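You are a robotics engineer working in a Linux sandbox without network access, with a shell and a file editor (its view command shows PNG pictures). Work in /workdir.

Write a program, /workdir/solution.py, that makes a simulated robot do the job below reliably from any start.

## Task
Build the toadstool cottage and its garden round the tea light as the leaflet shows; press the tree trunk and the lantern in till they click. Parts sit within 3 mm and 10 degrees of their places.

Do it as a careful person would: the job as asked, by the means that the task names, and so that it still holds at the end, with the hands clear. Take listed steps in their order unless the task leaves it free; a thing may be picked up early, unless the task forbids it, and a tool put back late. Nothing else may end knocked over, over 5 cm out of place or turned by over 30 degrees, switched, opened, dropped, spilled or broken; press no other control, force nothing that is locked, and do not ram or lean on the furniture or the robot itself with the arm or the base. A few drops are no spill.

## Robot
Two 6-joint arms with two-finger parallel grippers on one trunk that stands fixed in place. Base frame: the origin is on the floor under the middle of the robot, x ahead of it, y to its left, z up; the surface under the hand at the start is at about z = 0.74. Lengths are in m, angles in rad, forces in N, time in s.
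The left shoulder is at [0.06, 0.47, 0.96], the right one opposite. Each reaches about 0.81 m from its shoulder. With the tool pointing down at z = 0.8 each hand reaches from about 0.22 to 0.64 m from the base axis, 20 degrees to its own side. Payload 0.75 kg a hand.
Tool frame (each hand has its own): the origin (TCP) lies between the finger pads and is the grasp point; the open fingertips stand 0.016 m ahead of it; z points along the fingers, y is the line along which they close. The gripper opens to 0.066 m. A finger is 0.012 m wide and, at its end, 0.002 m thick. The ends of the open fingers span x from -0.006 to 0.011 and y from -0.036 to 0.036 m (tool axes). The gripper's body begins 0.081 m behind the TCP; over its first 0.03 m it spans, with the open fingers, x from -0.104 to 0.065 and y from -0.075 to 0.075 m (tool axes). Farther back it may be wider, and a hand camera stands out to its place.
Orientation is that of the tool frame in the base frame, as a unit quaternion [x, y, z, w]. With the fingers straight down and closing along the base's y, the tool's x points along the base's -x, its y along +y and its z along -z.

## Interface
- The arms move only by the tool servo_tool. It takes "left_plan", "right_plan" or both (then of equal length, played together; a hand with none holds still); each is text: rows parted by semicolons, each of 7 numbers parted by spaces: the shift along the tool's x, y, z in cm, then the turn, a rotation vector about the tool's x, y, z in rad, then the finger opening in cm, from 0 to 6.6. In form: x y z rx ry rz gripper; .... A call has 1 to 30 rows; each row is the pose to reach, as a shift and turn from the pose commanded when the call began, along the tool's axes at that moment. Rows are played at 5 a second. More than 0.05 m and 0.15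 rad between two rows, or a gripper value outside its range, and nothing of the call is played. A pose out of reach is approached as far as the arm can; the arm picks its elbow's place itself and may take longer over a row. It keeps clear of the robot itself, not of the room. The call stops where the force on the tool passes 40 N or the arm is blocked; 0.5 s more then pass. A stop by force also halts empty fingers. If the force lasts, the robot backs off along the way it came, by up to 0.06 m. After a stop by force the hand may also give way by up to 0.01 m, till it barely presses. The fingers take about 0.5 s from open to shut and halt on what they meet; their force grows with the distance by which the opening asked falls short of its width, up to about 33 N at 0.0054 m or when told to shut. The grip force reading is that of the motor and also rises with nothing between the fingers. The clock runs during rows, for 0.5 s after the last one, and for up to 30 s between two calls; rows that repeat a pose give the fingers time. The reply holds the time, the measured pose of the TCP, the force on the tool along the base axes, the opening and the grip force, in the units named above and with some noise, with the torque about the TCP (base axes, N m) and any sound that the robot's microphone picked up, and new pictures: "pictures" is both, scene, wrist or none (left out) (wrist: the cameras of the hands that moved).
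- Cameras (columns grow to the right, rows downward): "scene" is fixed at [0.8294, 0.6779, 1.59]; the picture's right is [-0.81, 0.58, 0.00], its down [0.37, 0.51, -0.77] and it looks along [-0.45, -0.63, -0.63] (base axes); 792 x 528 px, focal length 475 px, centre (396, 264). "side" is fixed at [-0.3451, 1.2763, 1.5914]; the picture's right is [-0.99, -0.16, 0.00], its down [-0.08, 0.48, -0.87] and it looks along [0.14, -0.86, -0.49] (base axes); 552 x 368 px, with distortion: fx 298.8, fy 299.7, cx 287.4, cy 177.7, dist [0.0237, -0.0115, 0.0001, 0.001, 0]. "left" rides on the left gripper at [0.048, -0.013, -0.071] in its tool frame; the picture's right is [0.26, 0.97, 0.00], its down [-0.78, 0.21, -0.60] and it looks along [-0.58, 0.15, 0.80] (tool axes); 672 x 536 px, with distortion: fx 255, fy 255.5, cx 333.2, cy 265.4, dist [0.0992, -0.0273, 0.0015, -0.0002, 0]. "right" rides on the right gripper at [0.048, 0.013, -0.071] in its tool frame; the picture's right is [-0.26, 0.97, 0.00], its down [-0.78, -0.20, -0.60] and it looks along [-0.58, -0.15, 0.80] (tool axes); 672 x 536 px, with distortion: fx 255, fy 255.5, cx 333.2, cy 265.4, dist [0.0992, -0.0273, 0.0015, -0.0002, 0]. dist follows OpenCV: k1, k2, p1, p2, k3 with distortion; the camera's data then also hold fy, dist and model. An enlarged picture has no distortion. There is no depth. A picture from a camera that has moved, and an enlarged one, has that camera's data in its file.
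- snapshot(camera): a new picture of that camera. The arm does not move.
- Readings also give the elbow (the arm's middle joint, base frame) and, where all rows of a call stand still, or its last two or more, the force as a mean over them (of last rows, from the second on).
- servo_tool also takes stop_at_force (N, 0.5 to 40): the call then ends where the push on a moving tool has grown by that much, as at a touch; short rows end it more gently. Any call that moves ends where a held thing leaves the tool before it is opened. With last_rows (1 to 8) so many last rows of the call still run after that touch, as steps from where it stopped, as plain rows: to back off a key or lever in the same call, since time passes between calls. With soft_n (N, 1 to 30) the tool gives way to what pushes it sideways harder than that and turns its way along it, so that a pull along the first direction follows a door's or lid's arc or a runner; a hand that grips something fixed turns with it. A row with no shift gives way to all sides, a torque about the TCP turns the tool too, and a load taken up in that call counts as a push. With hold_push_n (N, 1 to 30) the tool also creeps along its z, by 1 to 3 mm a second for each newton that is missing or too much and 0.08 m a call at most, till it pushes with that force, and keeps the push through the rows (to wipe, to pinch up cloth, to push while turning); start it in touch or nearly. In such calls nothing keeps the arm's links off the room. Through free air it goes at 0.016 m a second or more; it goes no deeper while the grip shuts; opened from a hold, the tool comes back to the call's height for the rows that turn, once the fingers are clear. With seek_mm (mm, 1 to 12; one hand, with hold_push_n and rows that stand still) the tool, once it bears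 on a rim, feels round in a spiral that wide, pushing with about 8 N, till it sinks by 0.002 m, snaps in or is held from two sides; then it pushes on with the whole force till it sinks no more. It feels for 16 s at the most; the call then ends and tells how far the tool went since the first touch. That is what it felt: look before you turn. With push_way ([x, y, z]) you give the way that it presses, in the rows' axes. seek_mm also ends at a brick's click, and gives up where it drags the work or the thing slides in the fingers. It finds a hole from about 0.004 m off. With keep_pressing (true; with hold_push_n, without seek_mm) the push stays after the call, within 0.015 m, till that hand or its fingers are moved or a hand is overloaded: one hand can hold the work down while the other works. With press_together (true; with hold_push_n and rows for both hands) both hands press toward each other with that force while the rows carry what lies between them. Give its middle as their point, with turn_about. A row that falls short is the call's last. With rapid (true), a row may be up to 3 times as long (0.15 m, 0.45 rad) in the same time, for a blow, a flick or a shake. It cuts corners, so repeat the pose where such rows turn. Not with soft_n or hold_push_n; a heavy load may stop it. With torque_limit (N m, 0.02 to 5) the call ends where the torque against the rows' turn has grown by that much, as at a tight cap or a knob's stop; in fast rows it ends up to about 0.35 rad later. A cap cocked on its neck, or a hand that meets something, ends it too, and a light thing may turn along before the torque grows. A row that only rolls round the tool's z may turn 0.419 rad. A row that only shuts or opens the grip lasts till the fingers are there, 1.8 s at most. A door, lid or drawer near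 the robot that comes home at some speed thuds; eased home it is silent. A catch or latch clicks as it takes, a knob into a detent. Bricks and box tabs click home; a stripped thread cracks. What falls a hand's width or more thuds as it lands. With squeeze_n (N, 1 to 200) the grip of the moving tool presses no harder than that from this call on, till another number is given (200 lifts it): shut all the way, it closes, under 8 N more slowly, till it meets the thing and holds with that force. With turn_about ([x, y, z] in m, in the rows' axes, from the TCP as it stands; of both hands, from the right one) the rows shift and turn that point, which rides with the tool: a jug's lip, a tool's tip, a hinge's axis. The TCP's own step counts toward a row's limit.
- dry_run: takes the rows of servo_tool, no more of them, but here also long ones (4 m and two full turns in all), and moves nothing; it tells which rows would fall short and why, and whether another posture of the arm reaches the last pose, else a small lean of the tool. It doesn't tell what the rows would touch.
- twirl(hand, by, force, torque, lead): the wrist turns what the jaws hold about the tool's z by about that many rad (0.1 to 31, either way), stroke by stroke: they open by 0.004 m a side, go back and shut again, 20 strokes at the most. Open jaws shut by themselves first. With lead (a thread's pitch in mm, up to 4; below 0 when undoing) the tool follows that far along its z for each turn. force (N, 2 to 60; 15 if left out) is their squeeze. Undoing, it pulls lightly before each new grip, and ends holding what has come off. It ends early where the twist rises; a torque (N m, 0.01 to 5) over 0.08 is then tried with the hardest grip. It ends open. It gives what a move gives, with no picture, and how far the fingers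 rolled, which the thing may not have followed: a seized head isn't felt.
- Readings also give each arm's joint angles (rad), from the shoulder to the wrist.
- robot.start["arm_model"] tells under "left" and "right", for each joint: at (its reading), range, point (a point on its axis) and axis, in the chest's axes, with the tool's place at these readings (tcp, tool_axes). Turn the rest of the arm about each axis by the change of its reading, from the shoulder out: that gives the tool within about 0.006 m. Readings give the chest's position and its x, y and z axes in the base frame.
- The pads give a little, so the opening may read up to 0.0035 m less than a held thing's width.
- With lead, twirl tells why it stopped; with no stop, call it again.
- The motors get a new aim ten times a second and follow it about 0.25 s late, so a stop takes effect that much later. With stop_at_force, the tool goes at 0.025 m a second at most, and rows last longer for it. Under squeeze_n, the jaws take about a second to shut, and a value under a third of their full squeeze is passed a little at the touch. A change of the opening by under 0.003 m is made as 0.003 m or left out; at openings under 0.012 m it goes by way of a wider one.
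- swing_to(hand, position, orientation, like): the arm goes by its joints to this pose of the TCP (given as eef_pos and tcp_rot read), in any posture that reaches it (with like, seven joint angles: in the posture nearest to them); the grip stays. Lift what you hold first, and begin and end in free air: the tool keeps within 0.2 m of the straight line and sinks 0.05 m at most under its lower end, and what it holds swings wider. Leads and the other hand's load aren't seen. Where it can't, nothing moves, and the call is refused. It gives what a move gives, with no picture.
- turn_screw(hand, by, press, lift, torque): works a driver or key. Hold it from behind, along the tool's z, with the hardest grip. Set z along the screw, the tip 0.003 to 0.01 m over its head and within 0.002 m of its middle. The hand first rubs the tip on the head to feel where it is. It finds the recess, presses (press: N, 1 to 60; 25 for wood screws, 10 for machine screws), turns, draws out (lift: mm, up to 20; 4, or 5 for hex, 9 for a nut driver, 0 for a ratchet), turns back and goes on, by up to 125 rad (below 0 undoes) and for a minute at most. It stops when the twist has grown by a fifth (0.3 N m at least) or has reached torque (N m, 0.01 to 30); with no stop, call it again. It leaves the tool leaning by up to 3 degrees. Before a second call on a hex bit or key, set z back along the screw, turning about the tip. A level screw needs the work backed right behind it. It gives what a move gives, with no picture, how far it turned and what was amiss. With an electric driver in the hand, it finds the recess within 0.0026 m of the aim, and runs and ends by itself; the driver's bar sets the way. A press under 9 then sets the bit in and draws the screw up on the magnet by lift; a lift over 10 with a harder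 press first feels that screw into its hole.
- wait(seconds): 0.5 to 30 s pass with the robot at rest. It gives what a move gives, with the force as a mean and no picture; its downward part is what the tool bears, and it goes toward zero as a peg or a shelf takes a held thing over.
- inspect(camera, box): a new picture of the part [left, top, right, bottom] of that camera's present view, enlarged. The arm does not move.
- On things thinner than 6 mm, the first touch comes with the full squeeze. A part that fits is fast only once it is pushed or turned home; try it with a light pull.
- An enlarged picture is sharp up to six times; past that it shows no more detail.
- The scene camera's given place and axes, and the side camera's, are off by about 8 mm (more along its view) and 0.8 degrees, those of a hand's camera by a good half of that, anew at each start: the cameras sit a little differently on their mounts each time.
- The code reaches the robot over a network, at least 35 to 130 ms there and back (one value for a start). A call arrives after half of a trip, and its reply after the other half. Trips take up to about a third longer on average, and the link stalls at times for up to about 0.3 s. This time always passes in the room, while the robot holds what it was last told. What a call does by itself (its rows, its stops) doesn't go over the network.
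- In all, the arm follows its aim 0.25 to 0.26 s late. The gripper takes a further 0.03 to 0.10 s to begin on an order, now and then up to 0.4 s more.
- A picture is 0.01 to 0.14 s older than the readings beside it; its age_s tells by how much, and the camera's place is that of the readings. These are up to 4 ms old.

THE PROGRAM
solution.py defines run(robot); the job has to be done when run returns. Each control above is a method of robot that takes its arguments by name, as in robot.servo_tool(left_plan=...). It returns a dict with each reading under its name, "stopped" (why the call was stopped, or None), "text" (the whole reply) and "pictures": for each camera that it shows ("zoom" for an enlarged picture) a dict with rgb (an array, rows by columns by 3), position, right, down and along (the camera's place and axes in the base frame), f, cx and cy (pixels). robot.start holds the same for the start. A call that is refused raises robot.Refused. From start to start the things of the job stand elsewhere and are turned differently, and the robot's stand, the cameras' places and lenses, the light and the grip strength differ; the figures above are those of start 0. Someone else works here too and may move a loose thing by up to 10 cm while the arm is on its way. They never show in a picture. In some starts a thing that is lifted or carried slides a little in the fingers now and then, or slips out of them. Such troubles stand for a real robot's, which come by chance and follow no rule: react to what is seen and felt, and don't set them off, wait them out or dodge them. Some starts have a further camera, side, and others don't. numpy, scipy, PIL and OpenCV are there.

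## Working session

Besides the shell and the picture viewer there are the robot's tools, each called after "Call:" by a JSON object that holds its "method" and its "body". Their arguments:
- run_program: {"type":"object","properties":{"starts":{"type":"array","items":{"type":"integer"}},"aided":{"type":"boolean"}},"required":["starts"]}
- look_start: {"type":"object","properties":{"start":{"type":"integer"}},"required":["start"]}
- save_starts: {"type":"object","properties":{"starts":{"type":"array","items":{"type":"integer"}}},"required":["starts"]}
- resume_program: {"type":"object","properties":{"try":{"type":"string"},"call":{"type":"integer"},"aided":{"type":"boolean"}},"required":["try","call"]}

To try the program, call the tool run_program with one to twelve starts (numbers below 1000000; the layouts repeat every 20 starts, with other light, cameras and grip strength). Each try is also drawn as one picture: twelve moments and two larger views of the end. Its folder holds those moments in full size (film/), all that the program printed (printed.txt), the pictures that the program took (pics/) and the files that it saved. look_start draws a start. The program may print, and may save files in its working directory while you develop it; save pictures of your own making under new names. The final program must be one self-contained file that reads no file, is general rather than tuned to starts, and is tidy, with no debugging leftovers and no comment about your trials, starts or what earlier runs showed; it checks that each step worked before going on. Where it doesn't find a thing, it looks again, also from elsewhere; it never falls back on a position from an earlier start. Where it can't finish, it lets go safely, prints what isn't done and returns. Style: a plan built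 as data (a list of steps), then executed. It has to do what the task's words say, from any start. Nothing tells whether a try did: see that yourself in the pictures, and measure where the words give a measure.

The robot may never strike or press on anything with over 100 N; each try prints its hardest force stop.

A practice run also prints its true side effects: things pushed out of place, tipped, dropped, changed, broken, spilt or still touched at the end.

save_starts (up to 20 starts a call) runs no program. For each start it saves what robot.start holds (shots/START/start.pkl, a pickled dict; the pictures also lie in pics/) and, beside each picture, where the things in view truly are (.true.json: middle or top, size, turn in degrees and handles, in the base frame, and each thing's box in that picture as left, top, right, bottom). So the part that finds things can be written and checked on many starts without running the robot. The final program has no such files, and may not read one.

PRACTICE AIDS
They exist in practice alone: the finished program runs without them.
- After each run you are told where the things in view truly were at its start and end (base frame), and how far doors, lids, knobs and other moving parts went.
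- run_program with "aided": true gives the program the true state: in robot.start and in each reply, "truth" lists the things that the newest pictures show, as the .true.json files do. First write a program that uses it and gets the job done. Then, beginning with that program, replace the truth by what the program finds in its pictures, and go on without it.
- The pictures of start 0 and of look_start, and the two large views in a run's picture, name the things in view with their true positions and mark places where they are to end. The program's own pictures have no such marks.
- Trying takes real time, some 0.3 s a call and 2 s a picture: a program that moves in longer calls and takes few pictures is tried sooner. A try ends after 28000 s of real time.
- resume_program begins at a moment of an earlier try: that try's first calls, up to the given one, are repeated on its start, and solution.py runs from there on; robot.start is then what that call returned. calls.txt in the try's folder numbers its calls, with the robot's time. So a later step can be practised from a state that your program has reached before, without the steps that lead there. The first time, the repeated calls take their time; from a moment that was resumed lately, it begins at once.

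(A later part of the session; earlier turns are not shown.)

```bash
cd /workdir && cat src/i_world.py src/j_plan.py
```

```text
# ---------------------------------------------------------------- finding things

MAT_SIZE, MAT_THICKNESS = np.array([0.32, 0.68]), 9 * MM
WORKSPACE = np.array([[0.2, -0.52], [0.76, 0.48]])
DOUBTFUL, CONFIRMED, CLEAR = 0.35, 0.5, 0.7     # scores of a fit


class Thing(Body):
    def __init__(self, name, T):
        super().__init__(KINDS[name].shape, T)
        self.name, self.kind = name, KINDS[name]
        self.host = None        # the thing that it has been built into
        self.views = []         # that have shown it since it last moved

    def strays(self, goal, angle, distance):
        """Whether it is turned or shifted by more than this from a pose that looks like the goal."""
        goal = self.kind.nearest(goal, self.T)
        return norm(difference(goal, self.T)[:3]) > angle or norm(apply(goal, self.shape.centre) - self.centre) > distance


class Volume:
    """For each cell of a box over the table, the share of the views that show each paint there."""
    STEP = 3 * MM
    PAINTS = sorted({kind.paint for kind in KINDS.values()} | {"mat"})

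    def __init__(self, views, bounds, top=0.055):
        xs, ys = (np.arange(low, high, self.STEP) for low, high in np.transpose(bounds))
        self.axes = xs, ys, np.arange(-6 * MM, top, self.STEP)
        votes = np.zeros([len(axis) for axis in self.axes] + [len(self.PAINTS) + 1], np.float32)
        for view in views:
            likeness = self.likeness(view)
            for k, z in enumerate(self.axes[2]):
                pixels = view.level_map(xs, ys, z)
                away = (xs[:, None] - view.eye[0]) ** 2 + (ys - view.eye[1]) ** 2
                i, j = np.nonzero(view.shows(pixels) & (away < min(0.36, 3 * (view.eye[2] - z)) ** 2))
                u, v = (pixels[i, j] / 2 + 0.25).astype(int).T
                votes[i, j, k] += likeness[v, u]
        self.shares = dict(zip(self.PAINTS, np.moveaxis(votes[..., :-1] / np.maximum(votes[..., -1:] + 0.5, 2.5), -1, 0)))

    def likeness(self, view):
        """Per pixel of the halved picture: how like each paint it is and, last, whether it is free of the fingers."""
        tone = tones(cv2.resize(view.rgb, None, fx=0.5, fy=0.5, interpolation=cv2.INTER_AREA) * np.float32(view.balance))
        apart = np.stack([unlikeness(tone, PAINTS[paint]) for paint in self.PAINTS + ["table"]], -1)
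        like = np.clip(1 + (apart.min(-1, keepdims=True) - apart) / 2, 0, 1) / (1 + (apart / 3.5) ** 4)
        like[..., :-1] *= np.clip(0.3 + (apart[..., -1:] - apart[..., :-1]) / 1.5, 0, 1)
        like[..., -1] = 1
        for finger in view.screens:
            for piece in finger.shape.pieces:
                corners = cv2.convexHull(np.int32(view.project(apply(finger.T, piece.points * MM)) / 2))
                like[cv2.fillConvexPoly(np.zeros(like.shape[:2], np.uint8), corners, 1) > 0] = 0
        return like

    def point(self, cell):
        return np.array([axis[k] for axis, k in zip(self.axes, cell)])

    def peaks(self, paint, size):
        """The places where a lump of this paint and size is likeliest, best first."""
        smooth = ndimage.gaussian_filter(self.shares[paint], size / 3.5 / self.STEP, mode="nearest", truncate=2.5)
        width = 2 * int(size.max() / self.STEP) + 5
        smooth -= ndimage.uniform_filter(smooth, (width, width, 1))
        cells = np.argwhere((smooth == ndimage.maximum_filter(smooth, 5)) & (smooth > 0.1))
        return [self.point(cell) for cell in cells[np.argsort(-smooth[tuple(cells.T)])]]

    def best_shift(self, paint, points, shifts):
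        """Of these shifts, the one that puts the points most into the paint, and the share that they get."""
        share = self.shares[paint]
        cells = np.round((points + shifts[:, None] - self.point((0, 0, 0))) / self.STEP).astype(int)
        means = share[tuple(np.clip(cells, 0, np.array(share.shape) - 1).T)].mean(0) - 3 * shifts[:, 2] - 0.5 * norm(shifts)
        return shifts[means.argmax()], means.max()

    def erase(self, body, margin=4 * MM, rest=0.0):
        """Fades the paints in and round a body that accounts for them."""
        corners = apply(body.T, body.shape.points)
        window = tuple(slice(*np.searchsorted(axis, (low - margin, high + margin)))
                       for axis, low, high in zip(self.axes, corners.min(0), corners.max(0)))
        points = np.stack(np.meshgrid(*(axis[part] for axis, part in zip(self.axes, window)), indexing="ij"), -1)
        near = np.array([body.shape.distance(layer.reshape(-1, 3)) < margin for layer in apply(inverse(body.T), points)], bool)
        for share in self.shares.values():
            share[window][near.reshape(points.shape[:3])] *= rest

    def mat(self):
        """The mat's least and greatest corner."""
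        shares = ndimage.uniform_filter(self.shares["mat"][..., 2], np.round(MAT_SIZE / self.STEP).astype(int), mode="constant")
        middle = self.point(np.unravel_index(shares.argmax(), shares.shape))
        return np.array([middle - MAT_SIZE / 2, middle + MAT_SIZE / 2])

    def leaflets(self, beyond):
        """Wedges over the large white areas beyond this x, where a leaflet leans away on its stand."""
        white = ndimage.binary_opening((self.shares["white"][..., 0] > 0.4) & (self.axes[0] > beyond)[:, None], np.ones((3, 3)))
        areas, count = ndimage.label(ndimage.binary_dilation(white, iterations=2))
        wedges = []
        for cells in (np.argwhere(white & (areas == k + 1)) for k in range(count)):
            if np.ptp(cells[:, 1]) * self.STEP > 0.08:
                foot = np.array([[*self.point(cell), -MAT_THICKNESS] for cell in cells[ConvexHull(cells).vertices]])
                corners = np.vstack([foot, *(foot + (0.18, y, z) for y in (-0.12, 0.12) for z in (0, 0.18))])
                wedges.append(Body(Shape([solid("white", corners / MM)]), np.eye(4)))
        return wedges


def best_views(views, point, count, others=()):
    """Those of the views that show the point from near by and from different sides."""
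    probes = point + np.array([(0, 0, 0), (1, 0, 1), (-1, 0, 1), (0, 1, 1), (0, -1, 1)]) * 6 * MM

    def clear(view):
        return (view.shows(view.project(point), 10) and (point - view.eye) @ view.T[:3, 2] > 0.03
                and np.any([body.hides(view.eye, probes) for body in [*view.screens, *others]], axis=0).mean() < 0.5)
    left, chosen = [view for view in views if clear(view)], []
    while left and len(chosen) < count:
        left.sort(key=lambda view: norm(view.eye - point) * (1 + sum(
            np.exp(-angle_between(view.eye - point, other.eye - point) / 0.35) for other in chosen)))
        chosen.append(left.pop(0))
    return chosen


class World:
    """The mat with the leaflets behind it, and the things that have been found."""

    def __init__(self, mat=WORKSPACE, leaflets=()):
        self.mat, self.leaflets, self.things = mat, list(leaflets), []
        corners = np.c_[mat, [-MAT_THICKNESS, 0]]
        self.slab = Body(Shape([block("mat", *((corners - corners.mean(0)) / MM))]), pose(p=corners.mean(0)))

    def named(self, name):
        return [thing for thing in self.things if thing.name == name]

    def move(self, thing, T):
        """Gives a thing a new pose, and takes along what has been built into it."""
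        for other in self.things:
            if other.host is thing:
                self.move(other, T @ inverse(thing.T) @ other.T)
        thing.T = T

    def floor(self, points, margin=2 * MM):
        """The height of the mat or the table under each point."""
        over = ((points[..., :2] > self.mat[0] - margin) & (points[..., :2] < self.mat[1] + margin)).all(-1)
        return np.where(over, 0, -MAT_THICKNESS)

    def around(self, point, reach, but=()):
        return [body for body in self.things + self.leaflets
                if body not in but and norm(body.centre - point) < body.shape.radius + reach]

    def screens(self, point, but=()):
        """What may hide a thing at this point."""
        return self.around(point, 0.12, but) + [self.slab] * bool(self.floor(point, -0.04) < 0)

    def guesses(self, kind, rest, place, volume):
        """Likely poses of a kind that rests in this way with its painted part near the place."""
        painted = kind.painted
        probes = np.random.default_rng(0).permutation(painted.wire)[:120]
        probes = np.clip(probes, painted.low + 2 * MM, painted.high - 2 * MM)
        steps = np.linspace(-1, 1, 11) * max(0.5 * min(painted.radius, 0.06), 6 * MM)
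        rises = np.arange(0, max(place[2] + 12 * MM, 10 * MM), 3 * MM)
        shifts = np.array(np.meshgrid(steps, steps, rises)).reshape(3, -1).T
        found = []
        for yaw in np.arange(0, 360 / kind.turns if rest in (FOOT, HEAD) else 360, 15):
            R = rot_z(yaw * DEG) @ shortest_turn(rest, -UP)
            height = self.floor(place, -8 * MM) - (kind.shape.points @ R[2]).min()
            T = pose(R, [*(place - R @ painted.centre)[:2], height])
            shift, _ = volume.best_shift(kind.paint, apply(T, probes), shifts)
            shift, share = volume.best_shift(kind.paint, apply(T, probes), shift + shifts[::len(rises)] / 4)
            found.append((share, shifted(T, shift)))
        return [T for _, T in sorted(found, key=lambda entry: -entry[0])[:24 if kind.turns == ROUND else 12]]

    def recognise(self, kind, place, volume, views):
        """The best fit of a kind whose painted part lies about at this place."""
        shape, others = kind.shape, self.screens(place)
        views, prior = best_views(views, place, 7, others), certainty(12 * DEG, 6 * MM)
        best, spacing = Fit(np.eye(4), prior, 0.0, 0), 5 + 3 * (shape.radius > 0.04)

        def refined(T):
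            return fit_body(shape, T, views, prior, (4, 2.5, 1.5, 0.8), others, spacing=spacing)

        for rest in kind.rests if len(views) > 1 else ():
            rough = [fit_body(shape, T, views[:4], prior, (7, 4, 2), others, spacing=1.5 * spacing)
                     for T in self.guesses(kind, rest, place, volume)]
            best = max([best] + [refined(fit.T) for fit in sorted(rough, key=score)[-3:]], key=score)
            if best.score > 0.65:
                break
        if 0.6 * DOUBTFUL < best.score < 0.62:
            for step in np.random.default_rng(0).normal(size=(12, 6)) * np.repeat([0.12, 3 * MM + 0.03 * shape.radius], 3):
                best = max(best, refined(nudged(best.T @ pose(p=shape.centre), step) @ pose(p=-shape.centre)), key=score)
        if best.score > DOUBTFUL:
            best = max([best] + [refined(best.T @ pose(rot_z(a * DEG))) for a in kind.mistakes], key=evidence)
        return best

    def find(self, name, count, volume, views):
        """Looks for so many more things of a kind, and takes those that it finds into the world."""
        kind, found = KINDS[name], {}
        size = kind.painted.high - kind.painted.low
        for place in volume.peaks(kind.paint, size)[:count + 3]:
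            place[2] = max(place[2], self.floor(place) + 0.35 * size.min())
            if any(body.distance(place[None], 1) < 2 * MM for body in [*self.things, *found]):
                continue
            fit = self.recognise(kind, place, volume, views)
            thing = Thing(name, fit.T)
            rivals = [other for other in found if other.gap(thing, MM) < 0]
            sunk = any(body.distance(apply(fit.T, kind.painted.wire), 1) < -4 * MM for body in self.things)
            if fit.score > max([DOUBTFUL] + [found[other] for other in rivals]) and not sunk:
                found = {other: value for other, value in found.items() if other not in rivals} | {thing: fit.score}
            if sum(value > CONFIRMED for value in found.values()) >= count:
                break
        things = sorted(found, key=found.get)[::-1][:count]
        self.things = self.things + things
        for thing in things:
            thing.views = best_views(views, thing.centre, 4, self.screens(thing.centre, [thing]))
            volume.erase(thing)
        return things

    def built_on(self, thing):
        """The thing and all that it carries."""
        return [thing] + [part for other in self.things if other.host is thing for part in self.built_on(other)]

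    def confirm(self, thing, views):
        """Whether the views show a thing about where it should be; it is moved to where they show it."""
        others = self.screens(thing.centre, [thing])
        views = best_views(views, thing.centre, 7, [other for other in others if other not in self.built_on(thing)])
        fit = fit_body(thing.shape, thing.T, views, certainty(3 * DEG, 2 * MM), (4, 2.5, 1.5, 0.8), others)
        if fit.score > DOUBTFUL:
            self.move(thing, fit.T)
            thing.views = views[:4]
        return fit.score > DOUBTFUL

    def update(self, volume, views):
        """Keeps the things that the views show at their places, and looks for all the others."""
        for leaflet in self.leaflets:
            volume.erase(leaflet, 0)
            volume.erase(leaflet, 0.04, 0.5)
        volume.erase(self.slab, -MM)
        for thing in [thing for thing in self.things if not thing.host and not self.confirm(thing, views)]:
            group, kept = self.built_on(thing), self.things
            self.things = [other for other in kept if other not in group]
            if len(group) > 1:
                found = self.find(thing.name, 1, volume, views)
                self.things = kept
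                if not found:
                    raise Mishap(f"the {thing.name} has not been found again")
                self.move(thing, found[0].T)
        for thing in self.things:
            volume.erase(thing)
        for name, kind in KINDS.items():
            if len(self.named(name)) < kind.count:
                self.find(name, kind.count - len(self.named(name)), volume, views)


# ---------------------------------------------------------------- what goes where

@dataclass
class Step:
    part: str
    host: str               # the thing that takes the part
    seats: list             # the part's possible poses in the host's frame
    depth: float            # how far it slides along its own axis to get there
    drop: float = 0.0       # how far above its seat it may be let go
    click: bool = False


def seat(x, y, z, yaw=0.0):
    return pose(rot_z(yaw), np.array([x, y, z]) * MM)


SPOT_SEATS = [pose(rot_z(k * 90 * DEG)) @ seat(26.5, 0, 25.6) @ pose(rot_y(SPOT_LEAN)) @ seat(0, 0, -10.8) for k in range(4)]
WINDOW_SEATS = [seat(0, y, 22, 90 * DEG) for y in (-24.55, 24.55)]
FENCE_SEATS = [seat(*place, LAWN_TOP - 9.3, yaw) for place, yaw in FENCE_PLACES]

PLAN = [
    Step("tea light", "base", [seat(*PLINTH, LAWN_TOP)], 6 * MM),
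    Step("wall", "base", [seat(*PLINTH, LAWN_TOP)], 7 * MM, 2 * MM),
    Step("door", "wall", [seat(-24.55, 0, 6.4, 180 * DEG)], 43.6 * MM, 21 * MM),
    *[Step("window", "wall", WINDOW_SEATS, 28 * MM, 15 * MM)] * 2,
    Step("roof", "wall", [seat(0, 0, 43.1)], 7 * MM),
    *[Step("spot", "roof", SPOT_SEATS, 10.8 * MM, 3 * MM)] * 4,
    Step("trunk", "base", [seat(*TREE_HOLE, LAWN_TOP - 11)], 11 * MM, click=True),
    Step("large tier", "trunk", [seat(0, 0, 30.9)], 42 * MM, 18 * MM),
    Step("medium tier", "trunk", [seat(0, 0, 46.6)], 26.2 * MM, 12 * MM),
    Step("small tier", "trunk", [seat(0, 0, 61.6)], 11.2 * MM, 3 * MM),
    *[Step("fence", "base", FENCE_SEATS, 9.3 * MM, 3 * MM)] * 2,
    Step("lantern", "base", [seat(*LANTERN_HOLE, LAWN_TOP - 11.15)], 11.15 * MM, click=True),
]


# ---------------------------------------------------------------- choosing grips

class Grasps:
    """Poses of the tool in a thing's frame, with the width between the fingers and a cost."""

    def __init__(self, shape, entries):
        self.shape = shape
        self.T, self.width, self.cost = (np.array(column) for column in zip(*entries))
        self.fitting = {}

    def fits(self, i):
        """Whether the shut fingers meet the thing with their tips first."""
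        if i not in self.fitting:
            thing = Body(self.shape, np.eye(4))
            self.fitting[i] = min(body.gap(thing, MM) for body in hand(self.T[i], self.width[i])) > -0.8 * MM
        return self.fitting[i]


@cache
def grasps_of(name):
    entries = []
    for point, axis, width, cost in KINDS[name].grips:
        for side in (1, -1) if KINDS[name].turns == 1 else (1,):
            y = side * np.array(axis, float)
            for angle in np.arange(0, 360, 7.5) * DEG:
                z = turn(y * angle) @ -UP
                R = np.c_[np.cross(y, z), y, z]
                entries.append((pose(R, np.array(point) * MM - R @ PAD), width * MM, cost))
    return Grasps(KINDS[name].shape, entries)


def strain(angles):
    """What a posture costs: little in the middle of the arm's reach, infinite where it won't do."""
    stretch, roll, pitch = angles[..., 2], np.abs(angles[..., 3]), angles[..., 4]
    fine = ((angles > LOWEST + 0.12) & (angles < HIGHEST - 0.12)).all(-1) & (stretch > 0.55) & (pitch > 0.25) & (roll < 2.1)
    fine &= clears_stand(angles)
    cost = 3 * np.maximum(1.15 - stretch, 0) ** 2 + 8 * np.maximum(0.6 - pitch, 0) ** 2 + 0.15 * roll ** 2 + 0.03 * angles[..., 5] ** 2
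    return np.where(fine, cost, np.inf)


def headroom(world, tools, opening):
    """The heights of the fingers and of the palm above the mat or the table, for an array of tool poses."""
    tips = FINGER.points + np.multiply.outer(opening, (0, 0.5, 0))[..., None, :]
    heights = []
    for local in (np.concatenate([tips, tips * (1, -1, 1)], -2), PALM.points):
        points = local @ np.swapaxes(tools[:, :3, :3], 1, 2) + tools[:, None, :3, 3]
        heights.append((points[..., 2] - world.floor(points)).min(1))
    return heights


def room(bodies, obstacles, limit):
    return min([body.gap(other, limit) for body in bodies for other in obstacles], default=limit)


@dataclass
class Pose:
    """A pose at which a thing is taken or let go, so far above where it rests."""
    T: np.ndarray
    axis: np.ndarray        # along which it comes and goes
    run: float = 0.0        # how far along the axis the hand has to find its way
    drop: float = 0.0
    cost: float = 0.0


class Station:
    """What each grasp costs an arm for a thing at one of several poses; room round the hand is checked on demand."""

    def __init__(self, world, arm, thing, grasps, poses):
        self.world, self.arm, self.thing, self.grasps = world, arm, thing, grasps
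        turns = [pose(rot_z(2 * np.pi * k / thing.kind.turns)) for k in range(thing.kind.turns)]
        self.poses = [replace(entry, T=entry.T @ T) for entry in poses for T in turns]
        self.tools = np.array([shifted(entry.T, entry.axis * entry.drop) for entry in self.poses])[:, None] @ grasps.T
        self.costs, self.openings = np.full(self.tools.shape[:2], np.inf), {}
        s, i = np.nonzero((self.tools[..., 2, 2] < -0.3) & (np.abs(self.tools[..., 2, 1]) < 0.5))
        if len(s):
            tools = self.tools[s, i]
            tips, palm = headroom(world, tools, grasps.width[i] + 8 * MM)
            cost = strain(arm.calibration.angles(tools)) + 1.2 * (1 + tools[:, 2, 2]) ** 2 * 4 + 4 * tools[:, 2, 1] ** 2
            cost += np.clip(1 - tips / (3 * MM), 0, 1) ** 2 + np.clip(1 - palm / 0.025, 0, 1) ** 2
            cost += np.array([entry.cost for entry in self.poses])[s]
            self.costs[s, i] = np.where((tips > 0.5 * MM) & (palm > 6 * MM), cost, np.inf)

    def check(self, s, i):
        """Chooses how far the fingers open, and adds the cost of the room that this leaves."""
        entry, tool, width = self.poses[s], self.tools[s, i], self.grasps.width[i]
        self.openings[s, i], best = None, 0.0
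        if self.grasps.fits(i):
            thing, obstacles = Body(self.thing.shape, entry.T), self.world.around(tool[:3, 3], 0.16, [self.thing])
            rises = np.arange(0, entry.run + 24 * MM, 7 * MM)
            for play in (11 * MM, 6.5 * MM):
                opening = min(max(width + play, 13 * MM), WIDE_OPEN)
                least = min(1.0, (opening - width) / (9 * MM))
                for rise in rises:
                    *tips, palm = hand(shifted(tool, entry.axis * rise), opening)
                    shut = fingers(shifted(tool, entry.axis * rise), width) if rise < 8 * MM and entry.run else []
                    wanted = 4 * MM + min(rise / 5, 2.5 * MM)
                    least = min(least, room(tips + shut, obstacles, wanted) / wanted, room(tips, [thing], 3 * MM) / (3 * MM))
                    if least > max(best, 0.3) and rise in (rises[0], rises[-1]):
                        least = min(least, room([palm], [*obstacles, thing], 0.018) / 0.018)
                    if least <= max(best, 0.3):
                        break
                if least > max(best, 0.3):
                    self.openings[s, i], best = opening, least
                if best > 0.72:
                    break
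        else:
            self.costs[:, i] = np.inf
        self.costs[s, i] += 5 * (1 - best) ** 2 if best else np.inf


@dataclass
class Hold:
    pose: Pose
    tool: np.ndarray
    width: float
    opening: float


@dataclass
class Leg:
    """One grasp that takes a thing through some stations."""
    cost: float
    arm: Arm = None
    holds: list = ()


def cost_of(leg):
    return leg.cost


def best_leg(stations, limit=np.inf):
    grasps = stations[0].grasps
    for _ in range(1500):
        totals = grasps.cost + sum(station.costs.min(0) for station in stations)
        i = totals.argmin()
        if not totals[i] < limit:
            break
        chosen = [(station, station.costs[:, i].argmin()) for station in stations]
        unchecked = [(station, s) for station, s in chosen if (s, i) not in station.openings]
        if not unchecked:
            holds = [Hold(station.poses[s], station.tools[s, i], grasps.width[i], station.openings[s, i]) for station, s in chosen]
            return Leg(totals[i], stations[0].arm, holds)
        station, s = unchecked[-1]
        station.check(s, i)
    return Leg(np.inf)


def seat_poses(step, seats):
    drops = np.linspace(0, step.drop, int(np.ceil(step.drop / (3 * MM))) + 1)
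    return [Pose(T, T[:3, 2], step.depth - drop, drop, drop / 0.012) for T in seats for drop in drops]


def free_places(world, thing):
    """A few places on the mat where there is room to put a thing down and take it anew."""
    xs, ys = (np.arange(low + 0.05, high - 0.05, 0.015) for low, high in world.mat.T)
    places = np.array([(x, y, 0.005) for x in xs for y in ys])
    others = [other for other in world.things if other is not thing]
    free = np.min([other.shape.distance(apply(inverse(other.T), places)) for other in others], axis=0) - thing.shape.radius
    merit = np.minimum(free, 0.045) - 0.06 * np.abs(places[:, 0] - 0.38)
    return [places[(merit - 0.15 * np.abs(places[:, 1] - y)).argmax()] * (1, 1, 0) for y in (0.0, 0.14, -0.14)]


def layovers(world, thing, rests, drop=MM, cost=1.5):
    """Poses in which a thing may be put down on the mat, with one of these directions of its own pointing down."""
    poses, kind = [], thing.kind
    for place in free_places(world, thing):
        for rest in rests:
            for yaw in np.arange(0, 360 / kind.turns if rest == FOOT else 360, 30) * DEG:
                R = rot_z(yaw) @ shortest_turn(rest, -UP)
                T = pose(R, [*(place - R @ kind.shape.centre)[:2], -(kind.shape.points @ R[2]).min()])
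                poses.append(Pose(T, UP, MM, drop, cost))
    return poses


def best_route(world, arms, thing, goals, limit=np.inf):
    """The legs that take a thing from where it lies to one of the goals, by way of a layover if that is easier."""
    grasps = grasps_of(thing.name)
    starts = [Station(world, arm, thing, grasps, [Pose(thing.T, UP)]) for arm in arms]
    ends = [Station(world, arm, thing, grasps, goals) for arm in arms]
    route, cost = [], limit
    for pair in zip(starts, ends):
        leg = best_leg(pair, cost)
        route, cost = ([leg], leg.cost) if leg.cost < cost else (route, cost)
    firsts, lasts = ([best_leg([station], cost).cost for station in stations] for stations in (starts, ends))
    if cost < min(firsts) + min(lasts) + 4:
        return route, cost
    options = []
    for layover in layovers(world, thing, thing.kind.layovers):
        middles = [Station(world, arm, thing, grasps, [layover]) for arm in arms]
        pairs = list(zip(starts, middles)), list(zip(middles, ends))
        options.append((sum(min((grasps.cost + a.costs.min(0) + b.costs.min(0)).min() for a, b in side) for side in pairs), pairs))
    for bound, pairs in sorted(options, key=lambda option: option[0])[:12]:
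        if bound < cost - 0.3:
            legs = [min((best_leg(pair, cost) for pair in side), key=cost_of) for side in pairs]
            route, cost = min((route, cost), (legs, sum(map(cost_of, legs))), key=lambda option: option[1])
    return route, cost
```

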